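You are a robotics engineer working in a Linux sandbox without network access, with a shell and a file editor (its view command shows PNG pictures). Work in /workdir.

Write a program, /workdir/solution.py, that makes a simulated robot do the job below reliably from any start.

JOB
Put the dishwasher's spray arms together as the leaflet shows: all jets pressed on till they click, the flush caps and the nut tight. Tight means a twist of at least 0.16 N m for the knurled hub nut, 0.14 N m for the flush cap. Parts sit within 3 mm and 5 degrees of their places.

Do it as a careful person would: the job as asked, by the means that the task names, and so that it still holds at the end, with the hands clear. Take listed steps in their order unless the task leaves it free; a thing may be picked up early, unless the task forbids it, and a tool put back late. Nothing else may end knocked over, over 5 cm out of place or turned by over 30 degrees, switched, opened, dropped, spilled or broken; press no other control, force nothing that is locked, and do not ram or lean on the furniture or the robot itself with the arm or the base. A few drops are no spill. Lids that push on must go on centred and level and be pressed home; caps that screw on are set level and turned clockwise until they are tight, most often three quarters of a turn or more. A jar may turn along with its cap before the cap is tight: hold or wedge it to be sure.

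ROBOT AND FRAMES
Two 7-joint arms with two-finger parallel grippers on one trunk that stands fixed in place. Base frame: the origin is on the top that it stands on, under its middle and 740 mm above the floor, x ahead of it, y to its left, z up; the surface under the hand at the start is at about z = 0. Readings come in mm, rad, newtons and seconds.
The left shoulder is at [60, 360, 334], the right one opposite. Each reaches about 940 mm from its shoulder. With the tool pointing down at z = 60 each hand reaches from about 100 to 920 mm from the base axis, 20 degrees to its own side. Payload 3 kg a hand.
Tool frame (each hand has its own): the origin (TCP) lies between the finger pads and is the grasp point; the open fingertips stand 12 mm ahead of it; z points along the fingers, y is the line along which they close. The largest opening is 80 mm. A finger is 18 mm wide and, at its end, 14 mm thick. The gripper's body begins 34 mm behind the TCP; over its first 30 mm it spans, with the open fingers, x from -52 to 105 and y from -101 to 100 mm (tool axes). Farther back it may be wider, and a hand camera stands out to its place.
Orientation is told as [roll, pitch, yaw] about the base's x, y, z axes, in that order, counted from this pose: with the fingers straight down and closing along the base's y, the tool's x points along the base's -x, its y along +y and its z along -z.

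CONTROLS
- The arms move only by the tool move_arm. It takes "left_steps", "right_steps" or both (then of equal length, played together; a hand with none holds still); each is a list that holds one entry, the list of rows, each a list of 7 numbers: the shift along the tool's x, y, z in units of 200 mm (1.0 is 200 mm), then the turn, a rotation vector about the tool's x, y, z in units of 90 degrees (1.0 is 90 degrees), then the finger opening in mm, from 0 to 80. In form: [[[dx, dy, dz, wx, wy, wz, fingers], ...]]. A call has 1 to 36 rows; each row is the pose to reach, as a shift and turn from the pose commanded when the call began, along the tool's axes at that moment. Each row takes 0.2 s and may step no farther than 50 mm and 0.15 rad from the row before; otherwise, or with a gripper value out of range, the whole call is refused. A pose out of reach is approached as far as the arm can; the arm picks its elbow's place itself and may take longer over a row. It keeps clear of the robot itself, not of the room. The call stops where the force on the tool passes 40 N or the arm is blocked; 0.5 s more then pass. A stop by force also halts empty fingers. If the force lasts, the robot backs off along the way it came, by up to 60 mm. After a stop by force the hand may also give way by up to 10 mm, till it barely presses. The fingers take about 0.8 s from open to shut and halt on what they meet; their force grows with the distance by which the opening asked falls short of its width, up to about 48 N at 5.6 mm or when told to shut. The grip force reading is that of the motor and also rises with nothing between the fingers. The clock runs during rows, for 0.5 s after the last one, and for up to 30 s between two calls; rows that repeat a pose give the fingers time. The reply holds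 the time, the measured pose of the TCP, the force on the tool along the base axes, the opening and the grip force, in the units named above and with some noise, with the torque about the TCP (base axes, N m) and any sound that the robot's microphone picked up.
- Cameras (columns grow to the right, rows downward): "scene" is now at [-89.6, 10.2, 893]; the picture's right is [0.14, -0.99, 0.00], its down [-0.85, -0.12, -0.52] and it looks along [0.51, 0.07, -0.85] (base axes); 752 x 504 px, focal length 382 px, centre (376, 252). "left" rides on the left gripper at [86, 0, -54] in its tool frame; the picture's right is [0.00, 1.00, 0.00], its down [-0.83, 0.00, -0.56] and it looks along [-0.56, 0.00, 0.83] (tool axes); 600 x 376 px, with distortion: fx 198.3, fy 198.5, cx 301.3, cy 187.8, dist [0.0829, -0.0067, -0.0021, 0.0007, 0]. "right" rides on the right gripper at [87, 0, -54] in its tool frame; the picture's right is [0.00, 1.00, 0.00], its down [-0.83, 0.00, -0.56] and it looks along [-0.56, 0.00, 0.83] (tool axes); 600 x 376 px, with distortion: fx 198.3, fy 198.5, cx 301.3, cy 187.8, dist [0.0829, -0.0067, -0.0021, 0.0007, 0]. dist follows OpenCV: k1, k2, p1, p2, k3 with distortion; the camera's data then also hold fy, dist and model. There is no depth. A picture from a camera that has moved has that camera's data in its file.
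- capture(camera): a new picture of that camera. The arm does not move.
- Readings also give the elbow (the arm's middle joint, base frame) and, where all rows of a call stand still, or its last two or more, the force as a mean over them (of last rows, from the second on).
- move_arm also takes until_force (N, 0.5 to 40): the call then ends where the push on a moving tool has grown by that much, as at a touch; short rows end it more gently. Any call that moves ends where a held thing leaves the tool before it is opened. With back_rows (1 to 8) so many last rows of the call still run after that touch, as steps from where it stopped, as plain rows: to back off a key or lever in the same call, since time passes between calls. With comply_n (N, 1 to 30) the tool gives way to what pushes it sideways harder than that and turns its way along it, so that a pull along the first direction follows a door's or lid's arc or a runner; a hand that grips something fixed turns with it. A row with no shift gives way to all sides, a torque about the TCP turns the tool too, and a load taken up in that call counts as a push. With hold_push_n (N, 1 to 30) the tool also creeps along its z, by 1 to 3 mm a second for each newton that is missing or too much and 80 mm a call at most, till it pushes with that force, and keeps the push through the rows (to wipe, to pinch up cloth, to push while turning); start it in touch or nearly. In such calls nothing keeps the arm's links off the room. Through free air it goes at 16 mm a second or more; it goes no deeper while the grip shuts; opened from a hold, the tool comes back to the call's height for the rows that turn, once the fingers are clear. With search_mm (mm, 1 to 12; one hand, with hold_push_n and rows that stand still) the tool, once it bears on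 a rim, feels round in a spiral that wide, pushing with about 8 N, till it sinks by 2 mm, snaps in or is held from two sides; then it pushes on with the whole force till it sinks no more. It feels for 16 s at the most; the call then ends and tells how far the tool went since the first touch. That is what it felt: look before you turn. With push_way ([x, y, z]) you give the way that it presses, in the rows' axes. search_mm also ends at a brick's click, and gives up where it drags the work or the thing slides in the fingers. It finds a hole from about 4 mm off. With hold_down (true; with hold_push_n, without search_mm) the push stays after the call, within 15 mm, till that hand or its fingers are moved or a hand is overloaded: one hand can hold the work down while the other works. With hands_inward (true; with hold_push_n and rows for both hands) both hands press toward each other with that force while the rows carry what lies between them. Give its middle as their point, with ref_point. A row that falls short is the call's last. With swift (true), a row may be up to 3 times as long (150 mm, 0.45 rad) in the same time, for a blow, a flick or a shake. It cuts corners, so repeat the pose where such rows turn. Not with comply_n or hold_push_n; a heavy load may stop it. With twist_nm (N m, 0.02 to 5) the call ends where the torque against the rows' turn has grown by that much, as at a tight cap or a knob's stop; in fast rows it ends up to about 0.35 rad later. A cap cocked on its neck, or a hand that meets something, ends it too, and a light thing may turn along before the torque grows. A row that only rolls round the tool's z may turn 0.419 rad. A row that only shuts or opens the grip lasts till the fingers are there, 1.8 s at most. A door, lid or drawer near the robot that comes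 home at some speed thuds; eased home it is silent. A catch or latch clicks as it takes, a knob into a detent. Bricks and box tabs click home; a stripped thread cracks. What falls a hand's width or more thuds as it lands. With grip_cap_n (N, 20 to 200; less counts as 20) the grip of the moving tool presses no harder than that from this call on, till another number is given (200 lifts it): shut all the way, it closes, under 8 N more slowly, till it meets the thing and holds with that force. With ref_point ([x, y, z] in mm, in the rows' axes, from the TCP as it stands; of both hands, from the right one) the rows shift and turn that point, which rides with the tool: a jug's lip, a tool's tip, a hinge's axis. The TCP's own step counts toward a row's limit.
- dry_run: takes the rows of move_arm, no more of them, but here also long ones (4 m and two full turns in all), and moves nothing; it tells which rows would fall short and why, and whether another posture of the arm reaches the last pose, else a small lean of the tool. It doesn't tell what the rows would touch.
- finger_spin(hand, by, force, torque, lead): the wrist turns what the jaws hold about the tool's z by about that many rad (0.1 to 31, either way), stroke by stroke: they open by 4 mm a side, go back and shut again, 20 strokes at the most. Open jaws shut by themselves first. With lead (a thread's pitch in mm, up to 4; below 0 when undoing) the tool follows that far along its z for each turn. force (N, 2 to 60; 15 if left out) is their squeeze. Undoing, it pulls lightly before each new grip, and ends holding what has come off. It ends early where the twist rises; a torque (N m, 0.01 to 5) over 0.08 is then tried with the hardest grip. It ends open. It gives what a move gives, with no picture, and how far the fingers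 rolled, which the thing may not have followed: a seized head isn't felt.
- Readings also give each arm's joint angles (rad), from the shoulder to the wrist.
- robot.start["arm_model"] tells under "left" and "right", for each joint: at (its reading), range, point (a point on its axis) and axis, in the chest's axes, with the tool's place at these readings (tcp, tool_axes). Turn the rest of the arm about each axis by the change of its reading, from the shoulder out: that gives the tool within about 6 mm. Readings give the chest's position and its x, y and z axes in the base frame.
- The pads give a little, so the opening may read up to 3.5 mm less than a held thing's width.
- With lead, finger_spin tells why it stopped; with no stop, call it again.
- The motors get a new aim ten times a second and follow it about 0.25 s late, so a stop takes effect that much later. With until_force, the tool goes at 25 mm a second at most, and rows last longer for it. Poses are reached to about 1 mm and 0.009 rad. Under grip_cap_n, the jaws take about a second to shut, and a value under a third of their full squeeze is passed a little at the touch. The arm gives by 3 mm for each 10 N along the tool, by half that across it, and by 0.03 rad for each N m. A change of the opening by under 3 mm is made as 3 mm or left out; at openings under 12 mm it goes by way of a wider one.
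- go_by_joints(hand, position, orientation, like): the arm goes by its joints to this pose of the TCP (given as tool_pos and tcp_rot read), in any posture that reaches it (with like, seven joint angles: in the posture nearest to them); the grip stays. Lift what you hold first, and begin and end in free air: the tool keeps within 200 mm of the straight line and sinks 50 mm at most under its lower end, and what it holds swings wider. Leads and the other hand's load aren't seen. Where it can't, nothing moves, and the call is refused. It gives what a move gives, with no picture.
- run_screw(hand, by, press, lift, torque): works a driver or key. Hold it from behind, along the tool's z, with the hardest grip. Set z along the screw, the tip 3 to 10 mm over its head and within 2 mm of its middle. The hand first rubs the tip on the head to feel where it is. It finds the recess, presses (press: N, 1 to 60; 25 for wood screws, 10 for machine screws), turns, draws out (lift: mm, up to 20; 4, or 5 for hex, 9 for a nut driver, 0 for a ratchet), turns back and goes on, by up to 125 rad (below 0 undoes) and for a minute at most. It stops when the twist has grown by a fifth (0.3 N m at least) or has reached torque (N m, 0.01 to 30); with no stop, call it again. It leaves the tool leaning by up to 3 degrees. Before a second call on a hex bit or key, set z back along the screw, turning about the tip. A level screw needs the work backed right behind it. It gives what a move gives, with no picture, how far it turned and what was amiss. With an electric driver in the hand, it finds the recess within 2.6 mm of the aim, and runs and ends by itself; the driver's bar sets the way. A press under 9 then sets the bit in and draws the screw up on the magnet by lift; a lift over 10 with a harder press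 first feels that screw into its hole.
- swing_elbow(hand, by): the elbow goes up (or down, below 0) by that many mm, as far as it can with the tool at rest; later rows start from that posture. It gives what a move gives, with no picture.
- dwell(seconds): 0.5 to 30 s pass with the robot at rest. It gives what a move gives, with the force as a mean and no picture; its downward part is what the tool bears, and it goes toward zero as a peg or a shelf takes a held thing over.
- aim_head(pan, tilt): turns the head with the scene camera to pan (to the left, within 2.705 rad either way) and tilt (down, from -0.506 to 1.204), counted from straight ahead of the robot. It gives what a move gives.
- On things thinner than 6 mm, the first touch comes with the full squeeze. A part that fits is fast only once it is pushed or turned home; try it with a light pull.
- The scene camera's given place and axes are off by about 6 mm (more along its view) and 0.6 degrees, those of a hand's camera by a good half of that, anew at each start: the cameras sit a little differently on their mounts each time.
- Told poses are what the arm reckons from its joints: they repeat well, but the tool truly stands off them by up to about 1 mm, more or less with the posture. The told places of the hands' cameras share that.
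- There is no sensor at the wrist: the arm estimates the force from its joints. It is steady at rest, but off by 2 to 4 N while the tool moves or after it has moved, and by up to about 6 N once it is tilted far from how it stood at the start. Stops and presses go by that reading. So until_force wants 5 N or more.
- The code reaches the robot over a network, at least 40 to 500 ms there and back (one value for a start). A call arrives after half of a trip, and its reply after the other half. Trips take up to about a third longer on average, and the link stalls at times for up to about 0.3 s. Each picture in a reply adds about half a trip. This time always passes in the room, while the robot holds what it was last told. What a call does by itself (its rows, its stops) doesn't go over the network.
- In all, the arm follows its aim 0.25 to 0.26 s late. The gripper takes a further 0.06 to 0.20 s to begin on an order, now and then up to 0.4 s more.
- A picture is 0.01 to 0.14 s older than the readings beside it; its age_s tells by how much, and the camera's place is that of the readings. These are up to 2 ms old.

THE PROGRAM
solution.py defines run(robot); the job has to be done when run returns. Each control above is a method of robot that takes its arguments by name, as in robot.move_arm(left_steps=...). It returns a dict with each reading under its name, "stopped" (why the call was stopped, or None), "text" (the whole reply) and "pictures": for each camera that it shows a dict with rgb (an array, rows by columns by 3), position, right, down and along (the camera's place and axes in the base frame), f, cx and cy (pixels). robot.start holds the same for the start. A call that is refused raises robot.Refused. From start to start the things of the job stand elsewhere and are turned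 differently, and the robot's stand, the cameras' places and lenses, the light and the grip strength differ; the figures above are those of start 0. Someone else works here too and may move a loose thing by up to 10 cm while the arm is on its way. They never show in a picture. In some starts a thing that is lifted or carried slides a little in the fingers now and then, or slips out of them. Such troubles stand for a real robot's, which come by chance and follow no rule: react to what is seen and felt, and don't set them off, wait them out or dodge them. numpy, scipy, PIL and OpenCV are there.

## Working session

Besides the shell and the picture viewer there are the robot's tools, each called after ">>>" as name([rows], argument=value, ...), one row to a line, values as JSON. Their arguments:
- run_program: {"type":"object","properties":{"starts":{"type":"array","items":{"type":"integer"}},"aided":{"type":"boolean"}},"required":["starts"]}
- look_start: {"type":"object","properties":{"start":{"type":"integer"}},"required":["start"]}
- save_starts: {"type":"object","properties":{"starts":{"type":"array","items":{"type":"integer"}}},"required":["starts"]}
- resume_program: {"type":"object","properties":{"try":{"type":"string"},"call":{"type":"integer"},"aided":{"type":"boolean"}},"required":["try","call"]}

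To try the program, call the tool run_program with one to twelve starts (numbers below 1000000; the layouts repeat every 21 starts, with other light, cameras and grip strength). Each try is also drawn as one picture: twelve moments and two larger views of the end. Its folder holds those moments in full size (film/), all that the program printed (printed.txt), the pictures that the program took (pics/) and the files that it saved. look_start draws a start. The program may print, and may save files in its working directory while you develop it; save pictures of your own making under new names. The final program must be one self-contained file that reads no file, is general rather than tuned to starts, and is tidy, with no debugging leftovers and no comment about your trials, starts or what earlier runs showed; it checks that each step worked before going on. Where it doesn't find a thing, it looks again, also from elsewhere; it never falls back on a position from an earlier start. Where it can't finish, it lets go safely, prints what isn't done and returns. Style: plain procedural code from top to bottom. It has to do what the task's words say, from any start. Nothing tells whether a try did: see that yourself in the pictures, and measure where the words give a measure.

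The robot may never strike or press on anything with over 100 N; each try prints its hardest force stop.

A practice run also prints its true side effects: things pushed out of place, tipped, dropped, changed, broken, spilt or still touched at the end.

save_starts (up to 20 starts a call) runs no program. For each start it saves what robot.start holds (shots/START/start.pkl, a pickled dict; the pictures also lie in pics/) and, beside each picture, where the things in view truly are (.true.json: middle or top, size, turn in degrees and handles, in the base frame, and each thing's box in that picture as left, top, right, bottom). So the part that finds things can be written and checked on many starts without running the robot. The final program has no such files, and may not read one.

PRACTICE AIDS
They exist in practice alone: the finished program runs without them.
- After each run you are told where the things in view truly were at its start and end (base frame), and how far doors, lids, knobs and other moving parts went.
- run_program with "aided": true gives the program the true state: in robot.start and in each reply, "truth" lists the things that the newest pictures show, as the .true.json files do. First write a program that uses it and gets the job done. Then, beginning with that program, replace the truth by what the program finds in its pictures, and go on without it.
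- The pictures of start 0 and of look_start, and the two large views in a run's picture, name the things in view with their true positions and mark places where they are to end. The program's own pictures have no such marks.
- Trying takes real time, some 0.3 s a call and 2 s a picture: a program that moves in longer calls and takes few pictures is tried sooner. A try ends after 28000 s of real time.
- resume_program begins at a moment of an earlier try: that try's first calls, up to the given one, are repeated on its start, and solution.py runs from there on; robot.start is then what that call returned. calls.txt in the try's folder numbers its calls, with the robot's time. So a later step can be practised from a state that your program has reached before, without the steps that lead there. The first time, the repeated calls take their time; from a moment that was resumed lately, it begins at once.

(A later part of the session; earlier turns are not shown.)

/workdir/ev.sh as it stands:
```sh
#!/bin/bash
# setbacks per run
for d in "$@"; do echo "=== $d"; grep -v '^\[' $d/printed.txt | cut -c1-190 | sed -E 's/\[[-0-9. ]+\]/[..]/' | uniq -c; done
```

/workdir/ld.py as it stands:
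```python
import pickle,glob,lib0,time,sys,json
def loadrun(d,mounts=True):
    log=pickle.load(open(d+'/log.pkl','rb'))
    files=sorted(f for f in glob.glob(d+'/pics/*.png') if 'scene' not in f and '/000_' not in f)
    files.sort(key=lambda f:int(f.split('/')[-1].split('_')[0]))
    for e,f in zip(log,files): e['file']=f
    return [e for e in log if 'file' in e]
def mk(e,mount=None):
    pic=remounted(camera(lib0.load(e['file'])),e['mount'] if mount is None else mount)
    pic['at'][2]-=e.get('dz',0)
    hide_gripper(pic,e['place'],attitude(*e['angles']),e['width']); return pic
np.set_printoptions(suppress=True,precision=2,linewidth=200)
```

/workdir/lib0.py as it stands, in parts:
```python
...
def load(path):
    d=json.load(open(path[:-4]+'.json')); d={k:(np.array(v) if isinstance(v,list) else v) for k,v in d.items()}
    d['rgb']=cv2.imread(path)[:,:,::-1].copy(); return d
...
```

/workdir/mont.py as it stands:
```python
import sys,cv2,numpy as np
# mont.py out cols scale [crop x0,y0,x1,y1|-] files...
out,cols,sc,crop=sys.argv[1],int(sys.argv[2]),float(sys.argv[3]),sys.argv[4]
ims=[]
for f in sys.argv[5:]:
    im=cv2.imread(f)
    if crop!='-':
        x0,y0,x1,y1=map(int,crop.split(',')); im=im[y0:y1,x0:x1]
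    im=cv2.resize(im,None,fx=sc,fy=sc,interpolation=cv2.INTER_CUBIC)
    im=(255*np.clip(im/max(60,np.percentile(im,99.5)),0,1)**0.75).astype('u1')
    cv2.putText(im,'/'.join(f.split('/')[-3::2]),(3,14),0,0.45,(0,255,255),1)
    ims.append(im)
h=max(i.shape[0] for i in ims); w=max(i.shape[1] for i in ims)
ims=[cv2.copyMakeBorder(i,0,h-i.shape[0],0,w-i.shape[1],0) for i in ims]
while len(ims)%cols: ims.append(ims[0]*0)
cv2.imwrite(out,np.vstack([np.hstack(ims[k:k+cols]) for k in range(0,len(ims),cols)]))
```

>>> run_program(starts=[15,27,25,34,31,32], aided=true)

```text
start 15: the program ran to its end; ended at 869 s after 658 calls; force stops 0; side effects: none; picture: runs/021_start15/film.png
truly, at the start (base frame, mm): wash arm middle [447.0, 17.0, 34.0], turned -95.0 degrees; hub seal middle [328.0, -360.0, 14.0], turned -90.0 degrees; rinse arm middle [440.0, -283.0, 15.0], turned -90.0 degrees; bearing washer middle [382.0, -360.0, 14.0], turned -90.0 degrees; knurled hub nut middle [440.0, -360.0, 11.0], turned -90.0 degrees; blue wash jet middle [325.0, 410.0, 13.0], turned -90.0 degrees; blue wash jet middle [440.0, 278.0, 9.0], turned 170.0 degrees; blue wash jet middle [382.0, 410.0, 13.0], turned -90.0 degrees; blue wash jet middle [421.0, 356.0, 13.0], turned -69.0 degrees; blue wash jet middle [440.0, 410.0, 13.0], turned -90.0 degrees; blue wash jet middle [574.0, 230.0, 9.0], turned 60.0 degrees; flush cap middle [500.0, -360.0, 11.0], turned -90.0 degrees; flush cap middle [558.0, -360.0, 11.0], turned -90.0 degrees; red rinse jet middle [497.0, 410.0, 13.0], turned -90.0 degrees; white rinse jet middle [532.0, 279.0, 9.0], turned -16.0 degrees; white rinse jet middle [555.0, 410.0, 13.0], turned -90.0 degrees
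truly, at the end (base frame, mm): wash arm middle [441.0, 17.0, 34.0], turned -96.0 degrees; hub seal middle [442.0, 17.0, 30.0], turned -78.0 degrees; rinse arm middle [441.0, 17.0, 43.0], turned -96.0 degrees; bearing washer middle [442.0, 18.0, 50.0], turned -90.0 degrees; knurled hub nut middle [441.0, -418.0, 15.0], turned 83.0 degrees; blue wash jet middle [449.0, 87.0, 29.0], turned -90.0 degrees; blue wash jet middle [453.0, 129.0, 29.0], turned -100.0 degrees; blue wash jet middle [434.0, -52.0, 29.0], turned -90.0 degrees; blue wash jet middle [425.0, -136.0, 29.0], turned -70.0 degrees; blue wash jet middle [429.0, -94.0, 29.0], turned -90.0 degrees; blue wash jet middle [458.0, 170.0, 29.0], turned 60.0 degrees; flush cap middle [419.0, -190.0, 27.0], turned -91.0 degrees; flush cap middle [464.0, 224.0, 27.0], turned -74.0 degrees; red rinse jet middle [498.0, 410.0, 13.0], turned -90.0 degrees; white rinse jet middle [532.0, 279.0, 9.0], turned -16.0 degrees; white rinse jet middle [555.0, 410.0, 13.0], turned -90.0 degrees
0.0, -415.7, 130.1]
[  782.8 #570] SWING right [0.515, -0.194, -0.895, 2.855, -0.36, 0.438, -0.045] -> [0.513, -0.192, -0.892, 2.854, -0.363, 0.438, -0.04] [400.5, -462.3, 130.6]
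[  789.2 #578] closer hub nut [ 441.72 -416.05    4.  ] tri [ 441.03 -415.69    4.57] 0.79
[  792.9 #579] lower  right [ 441.72 -416.05   38.4 ] [0. 0. 0.] -> -0.30 p=[ 441.8 -416.2   38.1] F=[-1.0, -0.6, 1.5] Tz=0.14 w=40.1 gf=0.0
put on the hub nut: the hub nut is no longer where it was seen
[  795.6 #582] SWING right [0.771, 0.019, -0.906, 2.777, 0.04, 0.349, -0.171] -> [0.77, 0.021, -0.904, 2.777, 0.047, 0.347, -0.178] [441.1, -415.8, 110.1]
[  798.0 #585] SWING right [0.735, -0.087, -0.913, 2.77, -0.176, 0.433, -0.017] -> [0.737, -0.086, -0.915, 2.77, -0.173, 0.433, -0.021] [441.3, -415.5, 130.5]
[  800.6 #588] SWING right [0.846, -0.096, -0.874, 2.787, -0.182, 0.421, 0.141] -> [0.848, -0.096, -0.876, 2.789, -0.18, 0.419, 0.138] [441.0, -355.3, 129.7]
[  803.8 #591] SWING right [0.621, -0.22, -1.021, 2.852, -0.436, 0.449, 0.007] -> [0.257, -0.152, -0.599, 2.862, -0.213, 0.417, -0.145] [400.3, -461.7, 130.0]
[  808.5 #597] closer hub nut [ 441.33 -416.08    4.  ] tri [ 439.93 -415.72    5.52] 0.87
[  812.2 #598] lower  right [ 441.33 -416.08   38.4 ] [0. 0. 0.] -> -0.60 p=[ 441.2 -416.3   37.8] F=[-2.1, -1.4, 1.5] Tz=0.06 w=40.1 gf=0.0
put on the hub nut: the hub nut is no longer where it was seen
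put on the hub nut: the hub nut is no longer where it was seen
put on the hub nut: the hub nut is no longer where it was seen
[  846.0 #638] closer hub nut [ 440.77 -413.91    4.  ] tri [ 440.32 -414.92    4.14] 0.92
[  849.7 #639] lower  right [ 440.77 -413.91   38.4 ] [0. 0. 0.] -> 0.00 p=[ 440.7 -413.6   38.4] F=[1.0, -1.7, 0.6] Tz=0.16 w=40.1 gf=0.2
put on the hub nut: the hub nut is no longer where it was seen
[  860.4 #653] closer hub nut [ 440.38 -413.98    4.  ] tri [ 440.46 -415.08    3.36] 0.99
[  864.0 #654] lower  right [ 440.38 -413.98   38.4 ] [0. 0. 0.] -> -0.30 p=[ 440.3 -413.7   38.1] F=[-0.6, -1.8, -0.2] Tz=0.09 w=40.1 gf=0.1
put on the hub nut: the hub nut is no longer where it was seen
[  865.7 #656] ===== clear the hands (cpu 25)
[  866.8 #657] SWING right [0.681, 0.016, -0.815, 2.777, 0.049, 0.356, -0.178] -> [0.679, 0.017, -0.812, 2.775, 0.056, 0.358, -0.185] [440.5, -414.1, 110.1]
Not done: put on the hub nut; tighten the hub nut; press on the white jet at -72 mm; press on the white jet at 72 mm; press on the red jet at 124 mm; press on the red jet at -124 mm

start 27: the program ran to its end; ended at 1165 s after 867 calls; force stops 1, the hardest at 40 N; side effects: none; picture: runs/021_start27/film.png
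truly, at the start (base frame, mm): wash arm middle [447.0, 107.0, 34.0], turned -86.0 degrees; hub seal middle [328.0, -260.0, 14.0], turned -90.0 degrees; rinse arm middle [440.0, -183.0, 15.0], turned -90.0 degrees; bearing washer middle [382.0, -260.0, 14.0], turned -90.0 degrees; knurled hub nut middle [440.0, -260.0, 11.0], turned -90.0 degrees; blue wash jet middle [335.0, 533.0, 13.0], turned -85.0 degrees; blue wash jet middle [324.0, 378.0, 9.0], turned -85.0 degrees; blue wash jet middle [392.0, 538.0, 13.0], turned -85.0 degrees; blue wash jet middle [540.0, 255.0, 9.0], turned 21.0 degrees; blue wash jet middle [449.0, 543.0, 13.0], turned -85.0 degrees; blue wash jet middle [597.0, 451.0, 13.0], turned 84.0 degrees; flush cap middle [500.0, -260.0, 11.0], turned -90.0 degrees; flush cap middle [558.0, -260.0, 11.0], turned -90.0 degrees; red rinse jet middle [507.0, 547.0, 13.0], turned -85.0 degrees; white rinse jet middle [401.0, 439.0, 13.0], turned -172.0 degrees; white rinse jet middle [564.0, 552.0, 13.0], turned -85.0 degrees
truly, at the end (base frame, mm): wash arm middle [447.0, 109.0, 34.0], turned -87.0 degrees; hub seal middle [447.0, 110.0, 30.0], turned -91.0 degrees; rinse arm middle [447.0, 109.0, 43.0], turned -86.0 degrees; bearing washer middle [447.0, 110.0, 50.0], turned -90.0 degrees; knurled hub nut middle [447.0, 109.0, 59.0], turned -83.0 degrees; blue wash jet middle [456.0, -44.0, 29.0], turned -85.0 degrees; blue wash jet middle [443.0, 179.0, 29.0], turned -85.0 degrees; blue wash jet middle [451.0, 40.0, 29.0], turned -82.0 degrees; blue wash jet middle [439.0, 263.0, 29.0], turned 22.0 degrees; blue wash jet middle [453.0, -2.0, 29.0], turned -85.0 degrees; blue wash jet middle [441.0, 221.0, 29.0], turned 84.0 degrees;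 flush cap middle [459.0, -98.0, 27.0], turned -89.0 degrees; flush cap middle [436.0, 317.0, 27.0], turned -92.0 degrees; red rinse jet middle [323.0, 101.0, 56.0], turned -86.0 degrees; white rinse jet middle [375.0, 105.0, 56.0], turned -171.0 degrees; white rinse jet middle [519.0, 114.0, 56.0], turned -86.0 degrees
16.4, 64.9] [-7.6, 3.4, 21.8] 17.1
[ 1089.2 #809] press  left {'left': '1.00', 'right': '0.98'} -> True p=[572.4 117.6  65.5] F=[1.1, 1.0, -1.0] Tz=-0.07 w=17.1 gf=46.8
[ 1090.8 #810] fingers  left 25.10 -> None p=[572.5 117.5  65.5] F=[-0.2, 1.1, -0.7] Tz=-0.1 w=25.1 gf=0.0
[ 1096.0 #814] locate_arm  left 0 -> ({..},{..}) arm=[448.5 109.2] 93.4
[ 1097.8 #816] ===== press on the red jet at -124 mm (cpu 28)
[ 1101.3 #819] locate_arm  left 0 -> ({..},{..}) arm=[448.4 109.3] 93.4
[ 1110.9 #829] closer red jet [508.77 548.01   4.  ] tri [508.01 547.95   4.9 ] 0.15
[ 1114.2 #830] lower  left [508.77 548.01  41.4 ] [0. 0. 0.] -> 0.00 p=[509.  547.6  41.4] F=[0.0, 1.8, -0.3] Tz=0.01 w=25.1 gf=0.1
[ 1117.6 #835] closer red jet [508.77 548.01   4.  ] tri [507.99 547.93   5.13] 0.19
[ 1119.8 #836] lower  left [508.77 548.01  20.9 ] [0. 0. 0.] -> -0.10 p=[508.5 547.6  20.8] F=[0.9, 1.5, 0.2] Tz=-0.04 w=25.1 gf=0.1
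[ 1121.1 #837] fingers  left 0 -> None p=[508.5 547.6  20.9] F=[0.9, 1.7, 0.2] Tz=-0.02 w=17.4 gf=47.4
[ 1121.1 #837] grasp  left red jet [508.77 548.01   4.  ] [508.77 548.01  20.9 ] [0. 0. 0.] -> True 
[ 1126.3 #840] HELD red rinse jet true-assumed [-1.2 -0.1 -0.4] tilt 0
[ 1126.3 #840] locate_arm  left 0 -> ({..},{..}) arm=[448.4 109.4] 93.4
[ 1128.8 #842] HELD red rinse jet true-assumed [-1.7  0.2 -0.3] tilt 0
[ 1128.8 #842] check_load {..} left -> [ 0.54 -0.1 ] 
[ 1135.5 #845] lower  right [574.08 125.19  82.26] [0.   0.   0.45] -> 0.04 p=[574.5 125.4  82.3] F=[-0.1, 0.0, -0.2] Tz=0.23 w=0.0 gf=33.1
[ 1138.5 #846] lower  left [324.4  100.95  74.9 ] [0. 0. 0.] -> 0.10 p=[324.6 100.6  75. ] F=[1.2, 1.5, -0.4] Tz=-0.04 w=17.4 gf=47.5
[ 1141.8 #851] HELD red rinse jet true-assumed [-1.7  0.1 -0.5] tilt 0
[ 1143.7 #852] lower  left [324.4  100.95  65.9 ] [0. 0. 0.] -> 0.20 p=[324.  100.8  66.1] F=[0.0, 1.5, 0.4] Tz=-0.03 w=17.4 gf=46.8
[ 1146.1 #855] EVENT {'heard': 'snap'} [324.3, 100.7, 64.1] [-3.5, 4.2, 15.2] 17.4
[ 1147.0 #856] press  left {'left': '1.00', 'right': '0.98'} -> True p=[324.5 100.9  65.7] F=[0.2, 1.6, -0.5] Tz=-0.17 w=17.4 gf=47.0
[ 1148.0 #857] fingers  left 25.40 -> None p=[324.5 100.9  65.7] F=[0.1, 1.4, 0.2] Tz=-0.21 w=25.3 gf=0.0
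[ 1153.8 #861] locate_arm  left 0 -> ({..},{..}) arm=[448.7 109.5] 93.4
[ 1156.4 #863] ===== clear the hands (cpu 29)
[ 1162.5 #866] JOINTS left [0.246, -0.532, -0.686, 2.815, -0.469, 0.812, -0.031] -> [-0.41, -0.438, 0.037, 2.84, 0.009, 0.738, -0.386] [384.0, 489.3, 220.1] None
The spray arms are assembled.

start 25: the program ran to its end; ended at 1406 s after 854 calls; force stops 1, the hardest at 40 N; side effects: none; picture: runs/021_start25/film.png
truly, at the start (base frame, mm): wash arm middle [420.0, 18.0, 34.0], turned -95.0 degrees; hub seal middle [328.0, -360.0, 14.0], turned -90.0 degrees; rinse arm middle [440.0, -283.0, 15.0], turned -90.0 degrees; bearing washer middle [382.0, -360.0, 14.0], turned -90.0 degrees; knurled hub nut middle [440.0, -360.0, 11.0], turned -90.0 degrees; blue wash jet middle [325.0, 410.0, 13.0], turned -90.0 degrees; blue wash jet middle [565.0, 217.0, 9.0], turned 13.0 degrees; blue wash jet middle [383.0, 410.0, 13.0], turned -90.0 degrees; blue wash jet middle [440.0, 317.0, 13.0], turned -81.0 degrees; blue wash jet middle [440.0, 410.0, 13.0], turned -90.0 degrees; blue wash jet middle [516.0, 241.0, 9.0], turned -167.0 degrees; flush cap middle [500.0, -360.0, 11.0], turned -90.0 degrees; flush cap middle [558.0, -360.0, 11.0], turned -90.0 degrees; red rinse jet middle [498.0, 410.0, 13.0], turned -90.0 degrees; white rinse jet middle [490.0, 313.0, 13.0], turned 22.0 degrees; white rinse jet middle [555.0, 410.0, 13.0], turned -90.0 degrees
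truly, at the end (base frame, mm): wash arm middle [426.0, 16.0, 34.0], turned -96.0 degrees; hub seal middle [427.0, 16.0, 30.0], turned -91.0 degrees; rinse arm middle [426.0, 16.0, 43.0], turned -96.0 degrees; bearing washer middle [426.0, 16.0, 50.0], turned -91.0 degrees; knurled hub nut middle [426.0, 16.0, 59.0], turned -91.0 degrees; blue wash jet middle [433.0, 86.0, 29.0], turned -91.0 degrees; blue wash jet middle [437.0, 127.0, 29.0], turned 13.0 degrees; blue wash jet middle [419.0, -54.0, 29.0], turned -90.0 degrees; blue wash jet middle [411.0, -137.0, 29.0], turned -82.0 degrees; blue wash jet middle [415.0, -95.0, 29.0], turned -90.0 degrees; blue wash jet middle [441.0, 169.0, 29.0], turned -170.0 degrees; flush cap middle [405.0, -191.0, 27.0], turned -90.0 degrees; flush cap middle [447.0, 223.0, 27.0], turned -90.0 degrees; red rinse jet middle [303.0, 28.0, 56.0], turned -90.0 degrees; white rinse jet middle [355.0, 23.0, 56.0], turned 23.0 degrees; white rinse jet middle [498.0, 9.0, 56.0], turned -90.0 degrees
left [550.21   4.56  65.8 ] [0. 0. 0.] -> -0.00 p=[550.7   4.5  65.8] F=[1.4, 0.4, 1.3] Tz=-0.09 w=17.4 gf=43.5
[ 1326.1 #805] EVENT {'heard': 'snap'} [550.6, 3.5, 64.6] [-5.7, 3.2, 15.3] 17.4
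[ 1327.2 #806] press  left {'left': '1.00', 'right': '0.98'} -> True p=[550.5   4.6  65.3] F=[0.4, 0.1, -1.7] Tz=-0.18 w=17.4 gf=44.0
[ 1329.0 #807] fingers  left 25.40 -> None p=[550.5   4.5  65.4] F=[0.0, 0.4, -1.1] Tz=-0.2 w=25.4 gf=0.0
[ 1334.9 #811] locate_arm  left 0 -> ({..},{..}) arm=[427.4  16. ] 84.4
[ 1337.5 #813] ===== press on the red jet at -124 mm (cpu 28)
[ 1342.2 #816] locate_arm  left 0 -> ({..},{..}) arm=[427.5  15.9] 84.4
[ 1353.0 #824] closer red jet [498.64 412.69   4.  ] tri [498.32 412.65   4.5 ] 0.11
[ 1357.2 #825] lower  left [498.64 412.69  41.4 ] [0. 0. 0.] -> -0.30 p=[498.4 412.6  41.1] F=[0.0, 0.9, -1.1] Tz=-0.02 w=25.4 gf=0.2
[ 1357.2 #826] closer red jet [498.64 412.69   4.  ] tri [498.2  412.52   4.83] 0.15
[ 1360.0 #827] lower  left [498.64 412.69  20.9 ] [0. 0. 0.] -> -0.20 p=[499.3 412.2  20.7] F=[0.8, 1.4, 0.2] Tz=-0.01 w=25.4 gf=0.1
[ 1361.5 #828] fingers  left 0 -> None p=[499.2 412.3  20.8] F=[0.9, 1.3, 0.2] Tz=0.0 w=17.4 gf=43.9
[ 1361.5 #828] grasp  left red jet [498.64 412.69   4.  ] [498.64 412.69  20.9 ] [0. 0. 0.] -> True 
[ 1366.3 #831] HELD red rinse jet true-assumed [-1.1 -0.9 -0.5] tilt 1
[ 1366.3 #831] locate_arm  left 0 -> ({..},{..}) arm=[427.5  16.2] 84.4
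[ 1369.1 #833] HELD red rinse jet true-assumed [-1.2  0.3 -0.3] tilt 1
[ 1369.1 #833] check_load {..} left -> [ 0.47 -0.08] 
[ 1376.6 #836] lower  right [552.93  11.22  82.26] [0.   0.   0.45] -> 0.74 p=[553.1  11.5  83. ] F=[-0.5, -0.5, -0.6] Tz=-0.11 w=0.0 gf=30.9
[ 1379.7 #837] lower  left [304.66  28.16  74.8 ] [0. 0. 0.] -> -0.10 p=[304.5  28.4  74.7] F=[0.7, -1.1, 0.5] Tz=-0.09 w=17.4 gf=43.3
[ 1379.7 #838] HELD red rinse jet true-assumed [-0.9 -0.4  0.1] tilt 1
[ 1382.2 #839] lower  left [304.66  28.16  65.8 ] [0. 0. 0.] -> 0.30 p=[304.6  28.2  66.1] F=[1.5, -0.8, 1.3] Tz=-0.14 w=17.4 gf=43.9
[ 1387.7 #844] EVENT {'heard': 'snap'} [304.9, 26.5, 64.0] [-3.9, 3.3, 22.8] 17.4
[ 1388.8 #845] press  left {'left': '1.00', 'right': '0.98'} -> True p=[304.8  27.9  64.7] F=[0.8, 0.4, -1.6] Tz=-0.22 w=17.4 gf=44.1
[ 1390.1 #846] fingers  left 25.40 -> None p=[304.9  28.   66.2] F=[0.5, -0.3, -0.7] Tz=-0.22 w=25.4 gf=0.1
[ 1396.7 #850] locate_arm  left 0 -> ({..},{..}) arm=[427.6  16.1] 84.4
[ 1399.2 #852] ===== clear the hands (cpu 29)
The spray arms are assembled.

start 34: the program ran to its end; ended at 1310 s after 920 calls; force stops 0; side effects: none; picture: runs/021_start34/film.png
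truly, at the start (base frame, mm): wash arm middle [425.0, 9.0, 34.0], turned -95.0 degrees; hub seal middle [377.0, -372.0, 14.0], turned -89.0 degrees; rinse arm middle [487.0, -293.0, 15.0], turned -89.0 degrees; bearing washer middle [431.0, -371.0, 14.0], turned -89.0 degrees; knurled hub nut middle [489.0, -370.0, 11.0], turned -89.0 degrees; blue wash jet middle [339.0, 413.0, 13.0], turned -88.0 degrees; blue wash jet middle [407.0, 348.0, 13.0], turned 157.0 degrees; blue wash jet middle [396.0, 415.0, 13.0], turned -88.0 degrees; blue wash jet middle [455.0, 281.0, 9.0], turned 146.0 degrees; blue wash jet middle [453.0, 418.0, 13.0], turned -88.0 degrees; blue wash jet middle [597.0, 252.0, 9.0], turned -11.0 degrees; flush cap middle [549.0, -368.0, 11.0], turned -89.0 degrees; flush cap middle [607.0, -367.0, 11.0], turned -89.0 degrees; red rinse jet middle [511.0, 420.0, 13.0], turned -88.0 degrees; white rinse jet middle [558.0, 225.0, 9.0], turned 116.0 degrees; white rinse jet middle [568.0, 423.0, 13.0], turned -88.0 degrees
truly, at the end (base frame, mm): wash arm middle [418.0, 5.0, 34.0], turned -90.0 degrees; hub seal middle [419.0, 5.0, 30.0], turned -87.0 degrees; rinse arm middle [418.0, 5.0, 43.0], turned -90.0 degrees; bearing washer middle [418.0, 5.0, 50.0], turned -90.0 degrees; knurled hub nut middle [418.0, 5.0, 59.0], turned -88.0 degrees; blue wash jet middle [418.0, -65.0, 29.0], turned -83.0 degrees; blue wash jet middle [417.0, -149.0, 29.0], turned 161.0 degrees; blue wash jet middle [418.0, -107.0, 29.0], turned -83.0 degrees; blue wash jet middle [418.0, 75.0, 29.0], turned 154.0 degrees; blue wash jet middle [418.0, 117.0, 29.0], turned -80.0 degrees; blue wash jet middle [418.0, 159.0, 29.0], turned -6.0 degrees; flush cap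 middle [417.0, -203.0, 27.0], turned -84.0 degrees; flush cap middle [418.0, 213.0, 27.0], turned 172.0 degrees; red rinse jet middle [294.0, 5.0, 56.0], turned -87.0 degrees; white rinse jet middle [490.0, 5.0, 56.0], turned 117.0 degrees; white rinse jet middle [346.0, 5.0, 56.0], turned -87.0 degrees
truly, parts that move: salad spinner lid turns from 0 (shut) to 105 (open) degrees: -0 at the start, -0 to -0 on the way, -0 at the end; salad spinner basket turns from 0 (shut) to 360 (open) degrees: -0 at the start, -0 to -0 on the way, -0 at the end
4.6, 65.4] [-4.1, 1.1, 12.4] 17.3
[ 1241.8 #870] press  left {'left': '1.00', 'right': '0.98'} -> True p=[542.3   5.1  65.8] F=[-0.6, -0.4, -0.8] Tz=-0.13 w=17.3 gf=36.3
[ 1243.4 #871] fingers  left 25.30 -> None p=[542.3   5.   65.9] F=[-0.4, -0.3, -0.1] Tz=-0.11 w=25.3 gf=0.0
[ 1248.7 #875] locate_arm  left 0 -> ({..},{..}) arm=[417.7   4.4] 89.9
[ 1250.8 #877] ===== press on the red jet at -124 mm (cpu 29)
[ 1252.4 #878] SWING right [-0.253, -0.361, 0.806, 2.962, 0.562, 0.784, 0.017] -> [-0.108, -0.323, 0.637, 2.969, 0.471, 0.752, 0.082] [291.1, -238.4, 123.7]
[ 1255.9 #881] locate_arm  left 0 -> ({..},{..}) arm=[417.8   4.3] 89.9
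[ 1264.7 #889] closer red jet [510.76 419.86   4.  ] tri [510.13 419.79   4.91] 0.1
[ 1268.1 #890] lower  left [510.76 419.86  41.4 ] [0. 0. 0.] -> -0.40 p=[511.3 419.5  41. ] F=[0.2, 0.2, -0.6] Tz=-0.04 w=25.3 gf=0.1
[ 1271.7 #895] closer red jet [510.76 419.86   4.  ] tri [510.04 419.74   5.12] 0.13
[ 1274.1 #896] lower  left [510.76 419.86  20.9 ] [0. 0. 0.] -> 0.40 p=[511.3 420.3  21.3] F=[0.0, 1.0, -0.7] Tz=0.05 w=25.3 gf=0.0
[ 1275.4 #897] fingers  left 0 -> None p=[511.3 420.3  21.4] F=[0.1, 1.0, -0.6] Tz=0.04 w=17.3 gf=36.5
[ 1275.4 #897] grasp  left red jet [510.76 419.86   4.  ] [510.76 419.86  20.9 ] [0. 0. 0.] -> True 
[ 1279.8 #900] HELD red rinse jet true-assumed [0.1 0.4 0. ] tilt 1
[ 1279.8 #900] locate_arm  left 0 -> ({..},{..}) arm=[417.9   4.3] 89.9
[ 1281.8 #902] HELD red rinse jet true-assumed [ 0.8  0.  -0.5] tilt 0
[ 1281.8 #902] check_load {..} left -> [ 0.1  -0.53] 
[ 1288.4 #905] lower  right [543.87  11.61  82.26] [0.   0.   0.45] -> -0.26 p=[543.6  12.   82. ] F=[0.7, -1.0, -0.9] Tz=0.07 w=0.0 gf=27.4
[ 1291.5 #906] lower  left [294.41   4.54  75.4 ] [0. 0. 0.] -> 0.10 p=[294.5   4.4  75.5] F=[0.1, -0.7, -1.3] Tz=-0.02 w=17.3 gf=35.7
[ 1291.5 #907] HELD red rinse jet true-assumed [ 0.   0.9 -0.1] tilt 0
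[ 1293.5 #908] lower  left [294.41   4.54  66.4 ] [0. 0. 0.] -> 0.40 p=[294.3   4.4  66.8] F=[0.0, -1.6, -1.4] Tz=0.01 w=17.3 gf=36.0
[ 1295.3 #910] EVENT {'heard': 'snap'} [294.2, 3.8, 64.9] [-3.1, -0.4, 11.0] 17.3
[ 1296.2 #911] press  left {'left': '1.00', 'right': '0.98'} -> True p=[294.2   4.3  65.9] F=[0.9, -1.1, -2.9] Tz=-0.07 w=17.3 gf=35.7
[ 1297.3 #912] fingers  left 25.30 -> None p=[294.2   4.2  66.6] F=[0.6, -1.4, -2.3] Tz=-0.11 w=25.3 gf=0.1
[ 1302.7 #916] locate_arm  left 0 -> ({..},{..}) arm=[417.7   5. ] 89.9
[ 1304.7 #918] ===== clear the hands (cpu 30)
The spray arms are assembled.

start 31: the program ran to its end; ended at 1506 s after 857 calls; force stops 0; side effects: none; picture: runs/021_start31/film.png
truly, at the start (base frame, mm): wash arm middle [452.0, 121.0, 34.0], turned -85.0 degrees; hub seal middle [363.0, -264.0, 14.0], turned -92.0 degrees; rinse arm middle [477.0, -190.0, 15.0], turned -92.0 degrees; bearing washer middle [417.0, -265.0, 14.0], turned -92.0 degrees; knurled hub nut middle [475.0, -267.0, 11.0], turned -92.0 degrees; blue wash jet middle [325.0, 510.0, 13.0], turned -90.0 degrees; blue wash jet middle [323.0, 368.0, 9.0], turned 30.0 degrees; blue wash jet middle [383.0, 510.0, 13.0], turned -90.0 degrees; blue wash jet middle [369.0, 452.0, 13.0], turned 142.0 degrees; blue wash jet middle [440.0, 510.0, 13.0], turned -90.0 degrees; blue wash jet middle [517.0, 408.0, 13.0], turned 179.0 degrees; flush cap middle [534.0, -269.0, 11.0], turned -92.0 degrees; flush cap middle [592.0, -270.0, 11.0], turned -92.0 degrees; red rinse jet middle [498.0, 510.0, 13.0], turned -90.0 degrees; white rinse jet middle [403.0, 404.0, 13.0], turned -153.0 degrees; white rinse jet middle [555.0, 510.0, 13.0], turned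 -90.0 degrees
truly, at the end (base frame, mm): wash arm middle [452.0, 116.0, 34.0], turned -85.0 degrees; hub seal middle [453.0, 116.0, 30.0], turned -92.0 degrees; rinse arm middle [453.0, 116.0, 43.0], turned -84.0 degrees; bearing washer middle [453.0, 116.0, 50.0], turned -91.0 degrees; knurled hub nut middle [452.0, 116.0, 59.0], turned -92.0 degrees; blue wash jet middle [459.0, 46.0, 29.0], turned -91.0 degrees; blue wash jet middle [438.0, 269.0, 29.0], turned 117.0 degrees; blue wash jet middle [463.0, 4.0, 29.0], turned -91.0 degrees; blue wash jet middle [467.0, -38.0, 29.0], turned 140.0 degrees; blue wash jet middle [446.0, 185.0, 29.0], turned -90.0 degrees; blue wash jet middle [442.0, 227.0, 29.0], turned 179.0 degrees; flush cap middle [472.0, -91.0, 27.0], turned -92.0 degrees; flush cap middle [433.0, 323.0, 27.0], turned -92.0 degrees; red rinse jet middle [576.0, 128.0, 56.0], turned -90.0 degrees; white rinse jet middle [381.0, 109.0, 56.0], turned -152.0 degrees; white rinse jet middle [524.0, 123.0, 56.0], turned -90.0 degrees
ft [576.81 127.94  65.7 ] [0. 0. 0.] -> 0.30 p=[576.4 128.1  66. ] F=[0.1, 0.4, 1.9] Tz=0.11 w=17.4 gf=36.9
[ 1420.5 #807] EVENT {'heard': 'snap'} [577.1, 127.2, 63.9] [-7.5, 3.4, 28.2] 17.4
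[ 1421.6 #808] press  left {'left': '1.00', 'right': '0.98'} -> True p=[576.8 127.8  65.4] F=[0.0, -0.1, -1.1] Tz=0.03 w=17.4 gf=37.0
[ 1423.0 #809] fingers  left 25.40 -> None p=[576.8 128.3  66.5] F=[0.3, 0.8, -0.7] Tz=-0.02 w=25.3 gf=0.1
[ 1429.3 #813] locate_arm  left 0 -> ({..},{..}) arm=[453.9 115.5] 95.3
[ 1432.0 #815] ===== press on the red jet at -124 mm (cpu 28)
[ 1436.4 #818] locate_arm  left 0 -> ({..},{..}) arm=[453.8 115.4] 95.3
[ 1448.2 #826] closer red jet [587.47 419.88   4.  ] tri [586.76 419.85   5.1 ] 0.12
[ 1452.3 #827] lower  left [587.47 419.88  41.4 ] [0. 0. 0.] -> -0.30 p=[587.6 419.8  41.1] F=[0.4, 0.3, 1.4] Tz=0.12 w=25.3 gf=0.0
[ 1452.3 #828] closer red jet [587.47 419.88   4.  ] tri [586.63 419.99   5.22] 0.2
[ 1457.5 #830] lower  left [587.47 419.88  20.9 ] [0. 0. 0.] -> 3.10 p=[587.8 420.2  24. ] F=[0.6, 0.3, 1.4] Tz=-0.11 w=25.3 gf=0.0
[ 1460.2 #832] fingers  left 0 -> None p=[587.7 420.   24.1] F=[0.8, -0.3, 0.3] Tz=-0.11 w=16.5 gf=36.6
[ 1460.2 #832] grasp  left red jet [587.47 419.88   4.  ] [587.47 419.88  20.9 ] [0. 0. 0.] -> True 
[ 1464.6 #835] HELD red rinse jet true-assumed [121.5  13.4 -42.3] tilt 0
[ 1464.6 #835] locate_arm  left 0 -> ({..},{..}) arm=[453.5 115.7] 95.3
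[ 1467.4 #837] HELD red rinse jet true-assumed [247.2  22.5 -56.7] tilt 0
[ 1467.4 #837] check_load {..} left -> [ 1.67 -0.48] 
[ 1476.2 #840] lower  right [578.88 135.28  82.26] [0.   0.   0.45] -> 0.74 p=[579.4 135.6  83. ] F=[1.5, -0.8, -0.1] Tz=0.43 w=0.0 gf=28.3
[ 1479.5 #841] lower  left [330.31 103.86  78.1 ] [0. 0. 0.] -> -0.20 p=[330.1 103.9  77.9] F=[1.1, 0.9, 1.5] Tz=0.08 w=16.5 gf=36.8
[ 1479.5 #842] HELD red rinse jet true-assumed [-0.9  0.4  0.2] tilt 0
[ 1482.1 #843] lower  left [330.31 103.86  69.1 ] [0. 0. 0.] -> 0.10 p=[330.2 103.7  69.2] F=[0.0, -0.4, 2.7] Tz=-0.09 w=16.5 gf=37.0
[ 1486.8 #847] EVENT {'heard': 'snap'} [330.3, 102.3, 66.5] [-4.6, 1.4, 22.1] 16.5
[ 1488.0 #848] press  left {'left': '1.00', 'right': '0.98'} -> True p=[330.3 103.6  68.4] F=[0.5, 0.2, -0.3] Tz=-0.16 w=16.5 gf=36.6
[ 1490.0 #849] fingers  left 24.50 -> None p=[330.3 103.5  68.5] F=[-0.2, 0.1, 0.2] Tz=-0.15 w=24.6 gf=0.1
[ 1496.3 #853] locate_arm  left 0 -> ({..},{..}) arm=[453.8 116. ] 95.3
[ 1499.0 #855] ===== clear the hands (cpu 29)
The spray arms are assembled.

start 32: the program ran to its end; ended at 1467 s after 1028 calls; force stops 0; side effects: none; picture: runs/021_start32/film.png
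truly, at the start (base frame, mm): wash arm middle [471.0, 68.0, 34.0], turned -92.0 degrees; hub seal middle [336.0, -308.0, 14.0], turned -89.0 degrees; rinse arm middle [446.0, -229.0, 15.0], turned -89.0 degrees; bearing washer middle [390.0, -307.0, 14.0], turned -89.0 degrees; knurled hub nut middle [448.0, -306.0, 11.0], turned -89.0 degrees; blue wash jet middle [325.0, 460.0, 13.0], turned -90.0 degrees; blue wash jet middle [437.0, 382.0, 13.0], turned 104.0 degrees; blue wash jet middle [383.0, 460.0, 13.0], turned -90.0 degrees; blue wash jet middle [370.0, 317.0, 9.0], turned 82.0 degrees; blue wash jet middle [440.0, 460.0, 13.0], turned -90.0 degrees; blue wash jet middle [533.0, 409.0, 13.0], turned -171.0 degrees; flush cap middle [508.0, -305.0, 11.0], turned -89.0 degrees; flush cap middle [566.0, -304.0, 11.0], turned -89.0 degrees; red rinse jet middle [498.0, 460.0, 13.0], turned -90.0 degrees; white rinse jet middle [554.0, 297.0, 9.0], turned -125.0 degrees; white rinse jet middle [555.0, 460.0, 13.0], turned -90.0 degrees
truly, at the end (base frame, mm): wash arm middle [462.0, 66.0, 34.0], turned -93.0 degrees; hub seal middle [462.0, 66.0, 30.0], turned -91.0 degrees; rinse arm middle [462.0, 66.0, 43.0], turned -92.0 degrees; bearing washer middle [462.0, 66.0, 50.0], turned -88.0 degrees; knurled hub nut middle [462.0, 66.0, 59.0], turned -89.0 degrees; blue wash jet middle [459.0, -4.0, 29.0], turned -90.0 degrees; blue wash jet middle [465.0, 136.0, 29.0], turned 115.0 degrees; blue wash jet middle [457.0, -46.0, 29.0], turned -90.0 degrees; blue wash jet middle [467.0, 178.0, 29.0], turned 171.0 degrees; blue wash jet middle [455.0, -88.0, 29.0], turned -90.0 degrees; blue wash jet middle [469.0, 220.0, 29.0], turned -171.0 degrees;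 flush cap middle [453.0, -142.0, 27.0], turned -90.0 degrees; flush cap middle [471.0, 274.0, 27.0], turned -89.0 degrees; red rinse jet middle [586.0, 61.0, 56.0], turned -91.0 degrees; white rinse jet middle [534.0, 63.0, 56.0], turned -125.0 degrees; white rinse jet middle [390.0, 69.0, 56.0], turned -90.0 degrees
, 2.724, -0.007, 0.419, 0.806] [338.5, 71.2, 124.4]
[ 1275.0 #893] SWING left [0.065, -0.136, 0.899, 2.81, 0.255, 0.424, 0.73] -> [0.063, -0.133, 0.901, 2.808, 0.25, 0.426, 0.735] [290.3, 65.9, 130.8]
[ 1289.4 #902] SWING left [0.265, 0.375, 0.817, 2.313, -0.476, 0.623, 1.445] -> [0.417, 0.319, 0.668, 2.327, -0.356, 0.59, 1.361] [290.8, -104.2, 131.0]
press on the red jet at -124 mm: no loose red jet is to be seen
[ 1307.2 #914] locate_arm  left 0 -> ({..},{..}) arm=[461.4  66.3] 87.4
press on the red jet at -124 mm: no loose red jet is to be seen
[ 1386.7 #970] locate_arm  left 0 -> ({..},{..}) arm=[461.8  66.1] 87.4
[ 1409.3 #988] closer red jet [564.03 224.38   0.  ] tri [563.22 224.25   1.38] 0.43
[ 1413.8 #989] lower  left [564.03 224.38  37.4 ] [0. 0. 0.] -> 0.10 p=[564.7 225.4  37.5] F=[-2.6, 1.8, 0.3] Tz=0.06 w=25.4 gf=0.1
[ 1417.6 #994] closer red jet [564.03 224.38   0.  ] tri [563.32 224.28   1.24] 0.44
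[ 1420.1 #995] lower  left [564.03 224.38  16.9 ] [0. 0. 0.] -> 0.70 p=[564.3 224.   17.6] F=[-1.6, 1.4, 1.4] Tz=0.03 w=25.4 gf=0.1
[ 1421.3 #996] fingers  left 0 -> None p=[564.3 224.   17.7] F=[-1.7, 1.7, 1.7] Tz=0.02 w=17.4 gf=40.9
[ 1421.3 #996] grasp  left red jet [564.03 224.38   0.  ] [564.03 224.38  16.9 ] [0. 0. 0.] -> True 
[ 1424.6 #999] HELD red rinse jet true-assumed [123.4  -6.  -43.7] tilt 0
[ 1424.6 #999] locate_arm  left 0 -> ({..},{..}) arm=[461.4  66.2] 87.4
[ 1426.9 #1001] HELD red rinse jet true-assumed [248.9 -10.5 -59.3] tilt 0
[ 1426.9 #1001] check_load {..} left -> [1.46 0.  ] 
[ 1434.6 #1004] lower  right [587.28  68.03  82.26] [0.   0.   0.45] -> 0.34 p=[587.5  68.1  82.6] F=[-0.6, -4.3, 1.6] Tz=0.11 w=0.0 gf=31.7
[ 1437.5 #1005] lower  left [337.78  71.46  75.7 ] [0. 0. 0.] -> 0.30 p=[337.6  71.1  76. ] F=[-1.3, 3.2, -0.7] Tz=0.1 w=17.4 gf=41.3
[ 1441.3 #1010] HELD red rinse jet true-assumed [248.7 -12.2 -10.2] tilt 0
[ 1443.5 #1011] lower  left [337.78  71.46  66.7 ] [0. 0. 0.] -> 0.40 p=[338.1  71.3  67.1] F=[-2.6, -0.3, 0.2] Tz=0.16 w=17.4 gf=40.7
[ 1450.1 #1018] EVENT {'heard': 'snap'} [338.6, 69.9, 64.1] [-10.2, 3.0, 27.5] 17.4
[ 1451.0 #1019] press  left {'left': '1.00', 'right': '0.98'} -> True p=[338.8  71.1  66.3] F=[-0.4, 1.8, -0.1] Tz=-0.03 w=17.4 gf=41.6
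[ 1452.7 #1020] fingers  left 25.40 -> None p=[338.8  71.1  66.3] F=[-2.0, 1.7, 0.1] Tz=0.02 w=25.4 gf=0.1
[ 1458.4 #1024] locate_arm  left 0 -> ({..},{..}) arm=[461.9  66.2] 87.4
[ 1460.5 #1026] ===== clear the hands (cpu 34)
The spray arms are assembled.
```

```bash
cd /workdir && ./ev.sh runs/021_* | cut -c1-220; echo; grep -n -A14 '===== put on the hub nut' runs/021_start15/printed.txt | cut -c1-230; for s in 25 27; do grep -B6 -A4 'passed its limit' runs/021_start$s/printed.txt | cut -c1-330; done
```

```text
=== runs/021_start15
      1 put on the hub nut: the hub nut slipped out of the fingers
      7 put on the hub nut: the hub nut is no longer where it was seen
      1 Not done: put on the hub nut; tighten the hub nut; press on the white jet at -72 mm; press on the white jet at 72 mm; press on the red jet at 124 mm; press on the red jet at -124 mm
=== runs/021_start25
      1 press on the blue jet at 112 mm: the blue jet is no longer where it was seen
      1 tighten the left flush cap: the left hand did not get to [..]: stopped in row 6 (right hand): the force on the tool passed its limit at 40 N (the readings are from after the stop
      1 The spray arms are assembled.
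=== runs/021_start27
      1 press on the blue jet at -154 mm: the blue jet is no longer where it was seen
      1 The spray arms are assembled.
=== runs/021_start31
      1 The spray arms are assembled.
=== runs/021_start32
      1 press on the blue jet at -154 mm: the blue jet is no longer where it was seen
      2 press on the red jet at -124 mm: no loose red jet is to be seen
      1 The spray arms are assembled.
=== runs/021_start34
      1 press on the blue jet at 70 mm: the blue jet is no longer where it was seen
      1 put on the left flush cap: the flush cap is no longer where it was seen
      1 put on the hub seal: the hub seal does not go on
      1 The spray arms are assembled.

266:[  740.5 #532] ===== put on the hub nut (cpu 21)
267-[  746.3 #538] closer hub nut [ 438.67 -358.5     4.  ] tri [ 438.62 -358.52    4.  ] 0.12
268-[  750.0 #539] lower  right [ 438.67 -358.5    38.4 ] [0. 0. 0.] -> 0.30 p=[ 438.7 -358.3   38.7] F=[-0.8, -0.3, 0.6] Tz=0.17 w=40.1 gf=0.1
269-[  750.0 #540] closer hub nut [ 438.67 -358.5     4.  ] tri [ 438.1  -358.4     4.85] 0.21
270-[  752.6 #541] lower  right [ 438.67 -358.5    20.4 ] [0. 0. 0.] -> -0.20 p=[ 438.4 -358.2   20.2] F=[-0.2, -1.0, -0.3] Tz=0.08 w=40.1 gf=0.2
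271-[  753.7 #542] fingers  right 0 -> None p=[ 438.3 -358.1   20.2] F=[-0.3, -0.8, -0.2] Tz=0.08 w=33.1 gf=41.1
272-[  753.7 #542] grasp  right hub nut [ 438.67 -358.5     4.  ] [ 438.67 -358.5    20.4 ] [0. 0. 0.] -> True 
273-[  755.0 #543] EVENT {'stopped': 'stopped in row 3 (right hand): the held thing left the tool; the commanded pose is now the measured one'} [438.0, -358.5, 109.8] [-1.5, -1.0, 0.6] 0.0
274-put on the hub nut: the hub nut slipped out of the fingers
275-[  769.9 #558] closer hub nut [ 441.21 -416.02    4.  ] tri [ 440.3  -415.83    4.78] 0.79
276-[  773.6 #559] lower  right [ 441.21 -416.02   38.4 ] [0. 0. 0.] -> 0.00 p=[ 441.2 -416.1   38.4] F=[-1.9, -0.8, -0.6] Tz=0.07 w=40.1 gf=0.1
277-put on the hub nut: the hub nut is no longer where it was seen
278-[  776.3 #562] SWING right [0.67, 0.023, -0.806, 2.773, 0.059, 0.354, -0.19] -> [0.668, 0.024, -0.803, 2.772, 0.066, 0.354, -0.195] [441.7, -416.1, 109.7]
279-[  778.6 #565] SWING right [0.637, -0.082, -0.813, 2.779, -0.159, 0.421, -0.031] -> [0.637, -0.082, -0.813, 2.779, -0.155, 0.421, -0.035] [440.0, -415.7, 130.1]
280-[  782.8 #570] SWING right [0.515, -0.194, -0.895, 2.855, -0.36, 0.438, -0.045] -> [0.513, -0.192, -0.892, 2.854, -0.363, 0.438, -0.04] [400.5, -462.3, 130.6]
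[  619.4 #381] feel_top  left [443.35 223.62  38.  ] 22 -> -0.10 p=[443.1 223.6  50.3] F=[0.8, 0.9, 1.1] Tz=-0.11 w=21.7 gf=0.0
[  620.8 #382] ===== tighten the left flush cap (cpu 19)
[  625.0 #385] locate_arm  right -208 -> ({..},{-154: '[ 408.62 -136.62   37.  ]', -112: '[412.57 -94.6   37.  ]', -70: '[416.43 -52.57  37.  ]'}) arm=[422.9  16.9] 84.7
[  631.8 #387] lower  right [ 403.65 -190.18   52.  ] [1.48 0.   0.  ] -> -0.40 p=[ 403.5 -190.3   51.6] F=[0.1, 0.1, 1.6] Tz=0.13 w=55.8 gf=0.1
[  634.5 #388] lower  right [ 403.65 -190.18   15.4 ] [1.48 0.   0.  ] -> 0.40 p=[ 403.8 -190.6   15.8] F=[-1.0, 0.1, 1.5] Tz=0.02 w=55.8 gf=0.0
[  640.4 #393] fingers  right 0 -> None p=[ 403.3 -189.7   14.9] F=[-0.4, -0.1, 0.2] Tz=-0.05 w=38.4 gf=44.1
[  643.1 #394] EVENT {'stopped': 'stopped in row 6 (right hand): the force on the tool passed its limit at 40 N (the readings are from after the stop); the commanded pose is now the measured one'} [442.6, 224.0, 109.5] [-1.1, 1.6, -0.6] 41.9
tighten the left flush cap: the left hand did not get to [442. 224. 110.]: stopped in row 6 (right hand): the force on the tool passed its limit at 40 N (the readings are from after the stop); the commanded pose is now the measured one
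[  644.9 #395] fingers  right 46.40 -> None p=[ 403.1 -189.6   14.5] F=[-0.9, 0.0, 0.5] Tz=-0.21 w=46.5 gf=0.0
[  650.3 #398] locate_arm  right -208 -> ({..},{-154: '[ 408.58 -136.51   37.  ]', -112: '[412.57 -94.37  37.  ]', -70: '[416.61 -52.19  37.  ]'}) arm=[423.2  17.1] 84.6
[  657.1 #400] lower  right [ 403.49 -189.92   52.  ] [1.48 0.   0.  ] -> 0.40 p=[ 403.  -189.9   52.4] F=[-0.8, 0.2, 2.0] Tz=-0.01 w=56.4 gf=0.2
[  663.2 #404] lower  right [ 403.49 -189.92   15.4 ] [1.48 0.   0.  ] -> 0.60 p=[ 403.4 -190.1   16. ] F=[-0.4, 0.5, 1.8] Tz=-0.03 w=56.4 gf=0.2
[  615.7 #465] HELD hub seal true-assumed [ 0.2 -0.3 -0.5] tilt 1
[  615.7 #465] locate_arm  right 0 -> ({..},{..}) arm=[446.4 105.3] 93.1
[  615.7 #465] check_load {..} right -> [ 0.66 -0.96] 
[  618.9 #466] lower  right [446.46 105.85  64.9 ] [0.   0.06 0.  ] -> 0.00 p=[446.9 105.7  64.9] F=[0.0, 0.8, -0.4] Tz=0.23 w=33.5 gf=20.0
[  622.4 #471] HELD hub seal true-assumed [ 0.7  0.5 -0.5] tilt 1
[  625.4 #473] lower  right [446.46 105.85  41.4 ] [0.   0.06 0.  ] -> 18.90 p=[446.5 106.3  60.3] F=[0.5, -0.1, -1.2] Tz=0.17 w=34.0 gf=22.1
[  631.7 #474] EVENT {'stopped': 'stopped in row 2 (right hand): the force on the tool passed its limit at 40 N (the readings are from after the stop); the commanded pose is now the measured one', 'text': ['the right tool went since the first touch: [-2.3, 3.4, 0.0]']} [444.8, 109.8, 40.6] [-0.1, -1.8, 0.4] 34.0
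[  632.6 #475] lower  right [444.8 109.8  41.4] [0.   0.06 0.  ] -> 0.00 p=[444.7 109.7  41.4] F=[-0.2, -2.1, -0.7] Tz=0.09 w=34.0 gf=22.1
[  633.6 #476] fingers  right 42.00 -> None p=[444.7 109.6  41.3] F=[0.0, -2.1, -0.7] Tz=0.09 w=42.0 gf=0.0
[  635.6 #479] locate_arm  right 0 -> ({..},{..}) arm=[445.2 109.1] 93.1
[  639.5 #480] lower  right [445.18 109.13  50.4 ] [0. 0. 0.] -> 0.40 p=[444.7 109.   50.8] F=[1.1, 0.9, -1.5] Tz=0.01 w=23.4 gf=0.1
```

```bash
cd /workdir && grep -h 'left the tool\|JOINTS' runs/021_*/printed.txt | cut -c1-250; ls runs/021_start15/pics | tail -40 | tr '\n' ' '
```

```text
[  755.0 #543] EVENT {'stopped': 'stopped in row 3 (right hand): the held thing left the tool; the commanded pose is now the measured one'} [438.0, -358.5, 109.8] [-1.5, -1.0, 0.6] 0.0
[  756.4 #560] JOINTS right [0.883, -0.588, -0.682, 2.854, -0.501, 0.829, 0.641] -> [0.222, -0.476, 0.059, 2.871, 0.038, 0.745, 0.246] [385.7, -268.4, 220.2] None
[ 1162.5 #866] JOINTS left [0.246, -0.532, -0.686, 2.815, -0.469, 0.812, -0.031] -> [-0.41, -0.438, 0.037, 2.84, 0.009, 0.738, -0.386] [384.0, 489.3, 220.1] None
[  821.4 #575] JOINTS right [0.845, -0.663, -0.791, 2.859, -0.604, 0.885, 0.583] -> [0.08, -0.511, 0.066, 2.896, 0.049, 0.757, 0.101] [385.6, -314.3, 220.2] None
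669_right.json 669_right.png 671_right.json 671_right.png 673_right.json 673_right.png 675_right.json 675_right.png 677_right.json 677_right.png 679_right.json 679_right.png 681_right.json 681_right.png 683_right.json 683_right.png 685_right.json 685_right.png 687_right.json 687_right.png 689_right.json 689_right.png 691_right.json 691_right.png 693_right.json 693_right.png 696_right.json 696_right.png 698_right.json 698_right.png 701_right.json 701_right.png 703_right.json 703_right.png 705_right.json 705_right.png 707_right.json 707_right.png 709_right.json 709_right.png 
```

```bash
cd /workdir && cat > t13.py <<'E'
exec(open('core.py').read()); exec(open('ld.py').read())
L=loadrun('runs/021_start15')
for e in L:
    if 540<=e['call']<=562:
        print(e['call'],e['file'],e['place'].round(),[ (t['centre'],t['tilt'],t['foot_top_z']) for t in e['truth'] if 'nut' in t['name']])
E
python3 t13.py; python3 -c "
import pickle
L=pickle.load(open('/workdir/runs/021_start15/log.pkl','rb'))
print([t for t in L[-1]['truth'] if 'nut' in t['name']])"
```

```text
540 runs/021_start15/pics/591_right.png [ 439. -358.   39.] [([440.0, -360.0, 11.0], 0, [4.0, 18.0])]
545 runs/021_start15/pics/596_right.png [ 438. -358.  130.] [([441.0, -418.0, 15.0], 146, [-1.0, 31.0])]
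548 runs/021_start15/pics/599_right.png [ 400. -322.  130.] [([441.0, -418.0, 15.0], 146, [-1.0, 31.0])]
550 runs/021_start15/pics/601_right.png [ 529. -322.  130.] [([441.0, -418.0, 15.0], 146, [-1.0, 31.0])]
552 runs/021_start15/pics/603_right.png [ 400. -462.  130.] [([441.0, -418.0, 15.0], 146, [-1.0, 31.0])]
554 runs/021_start15/pics/605_right.png [ 530. -461.  130.] [([441.0, -418.0, 15.0], 146, [-1.0, 31.0])]
556 runs/021_start15/pics/607_right.png [ 529. -402.  130.] [([441.0, -418.0, 15.0], 146, [-1.0, 31.0])]
558 runs/021_start15/pics/610_right.png [ 441. -415.   95.] [([441.0, -418.0, 15.0], 146, [-1.0, 31.0])]
560 runs/021_start15/pics/612_right.png [ 441. -416.   38.] [([441.0, -418.0, 15.0], 146, [-1.0, 31.0])]
[{'name': 'knurled hub nut', 'centre': [441.0, -418.0, 15.0], 'size': [34.0, 34.0, 14.0], 'yaw': 83.0, 'tilt': 146, 'foot_top_z': [-1.0, 31.0]}]
```

```bash
cd /workdir && python3 mont.py v/a.png 2 1.6 100,0,500,376 runs/021_start15/pics/{591,596,610,612}_right.png
```

```text
(no output)
```

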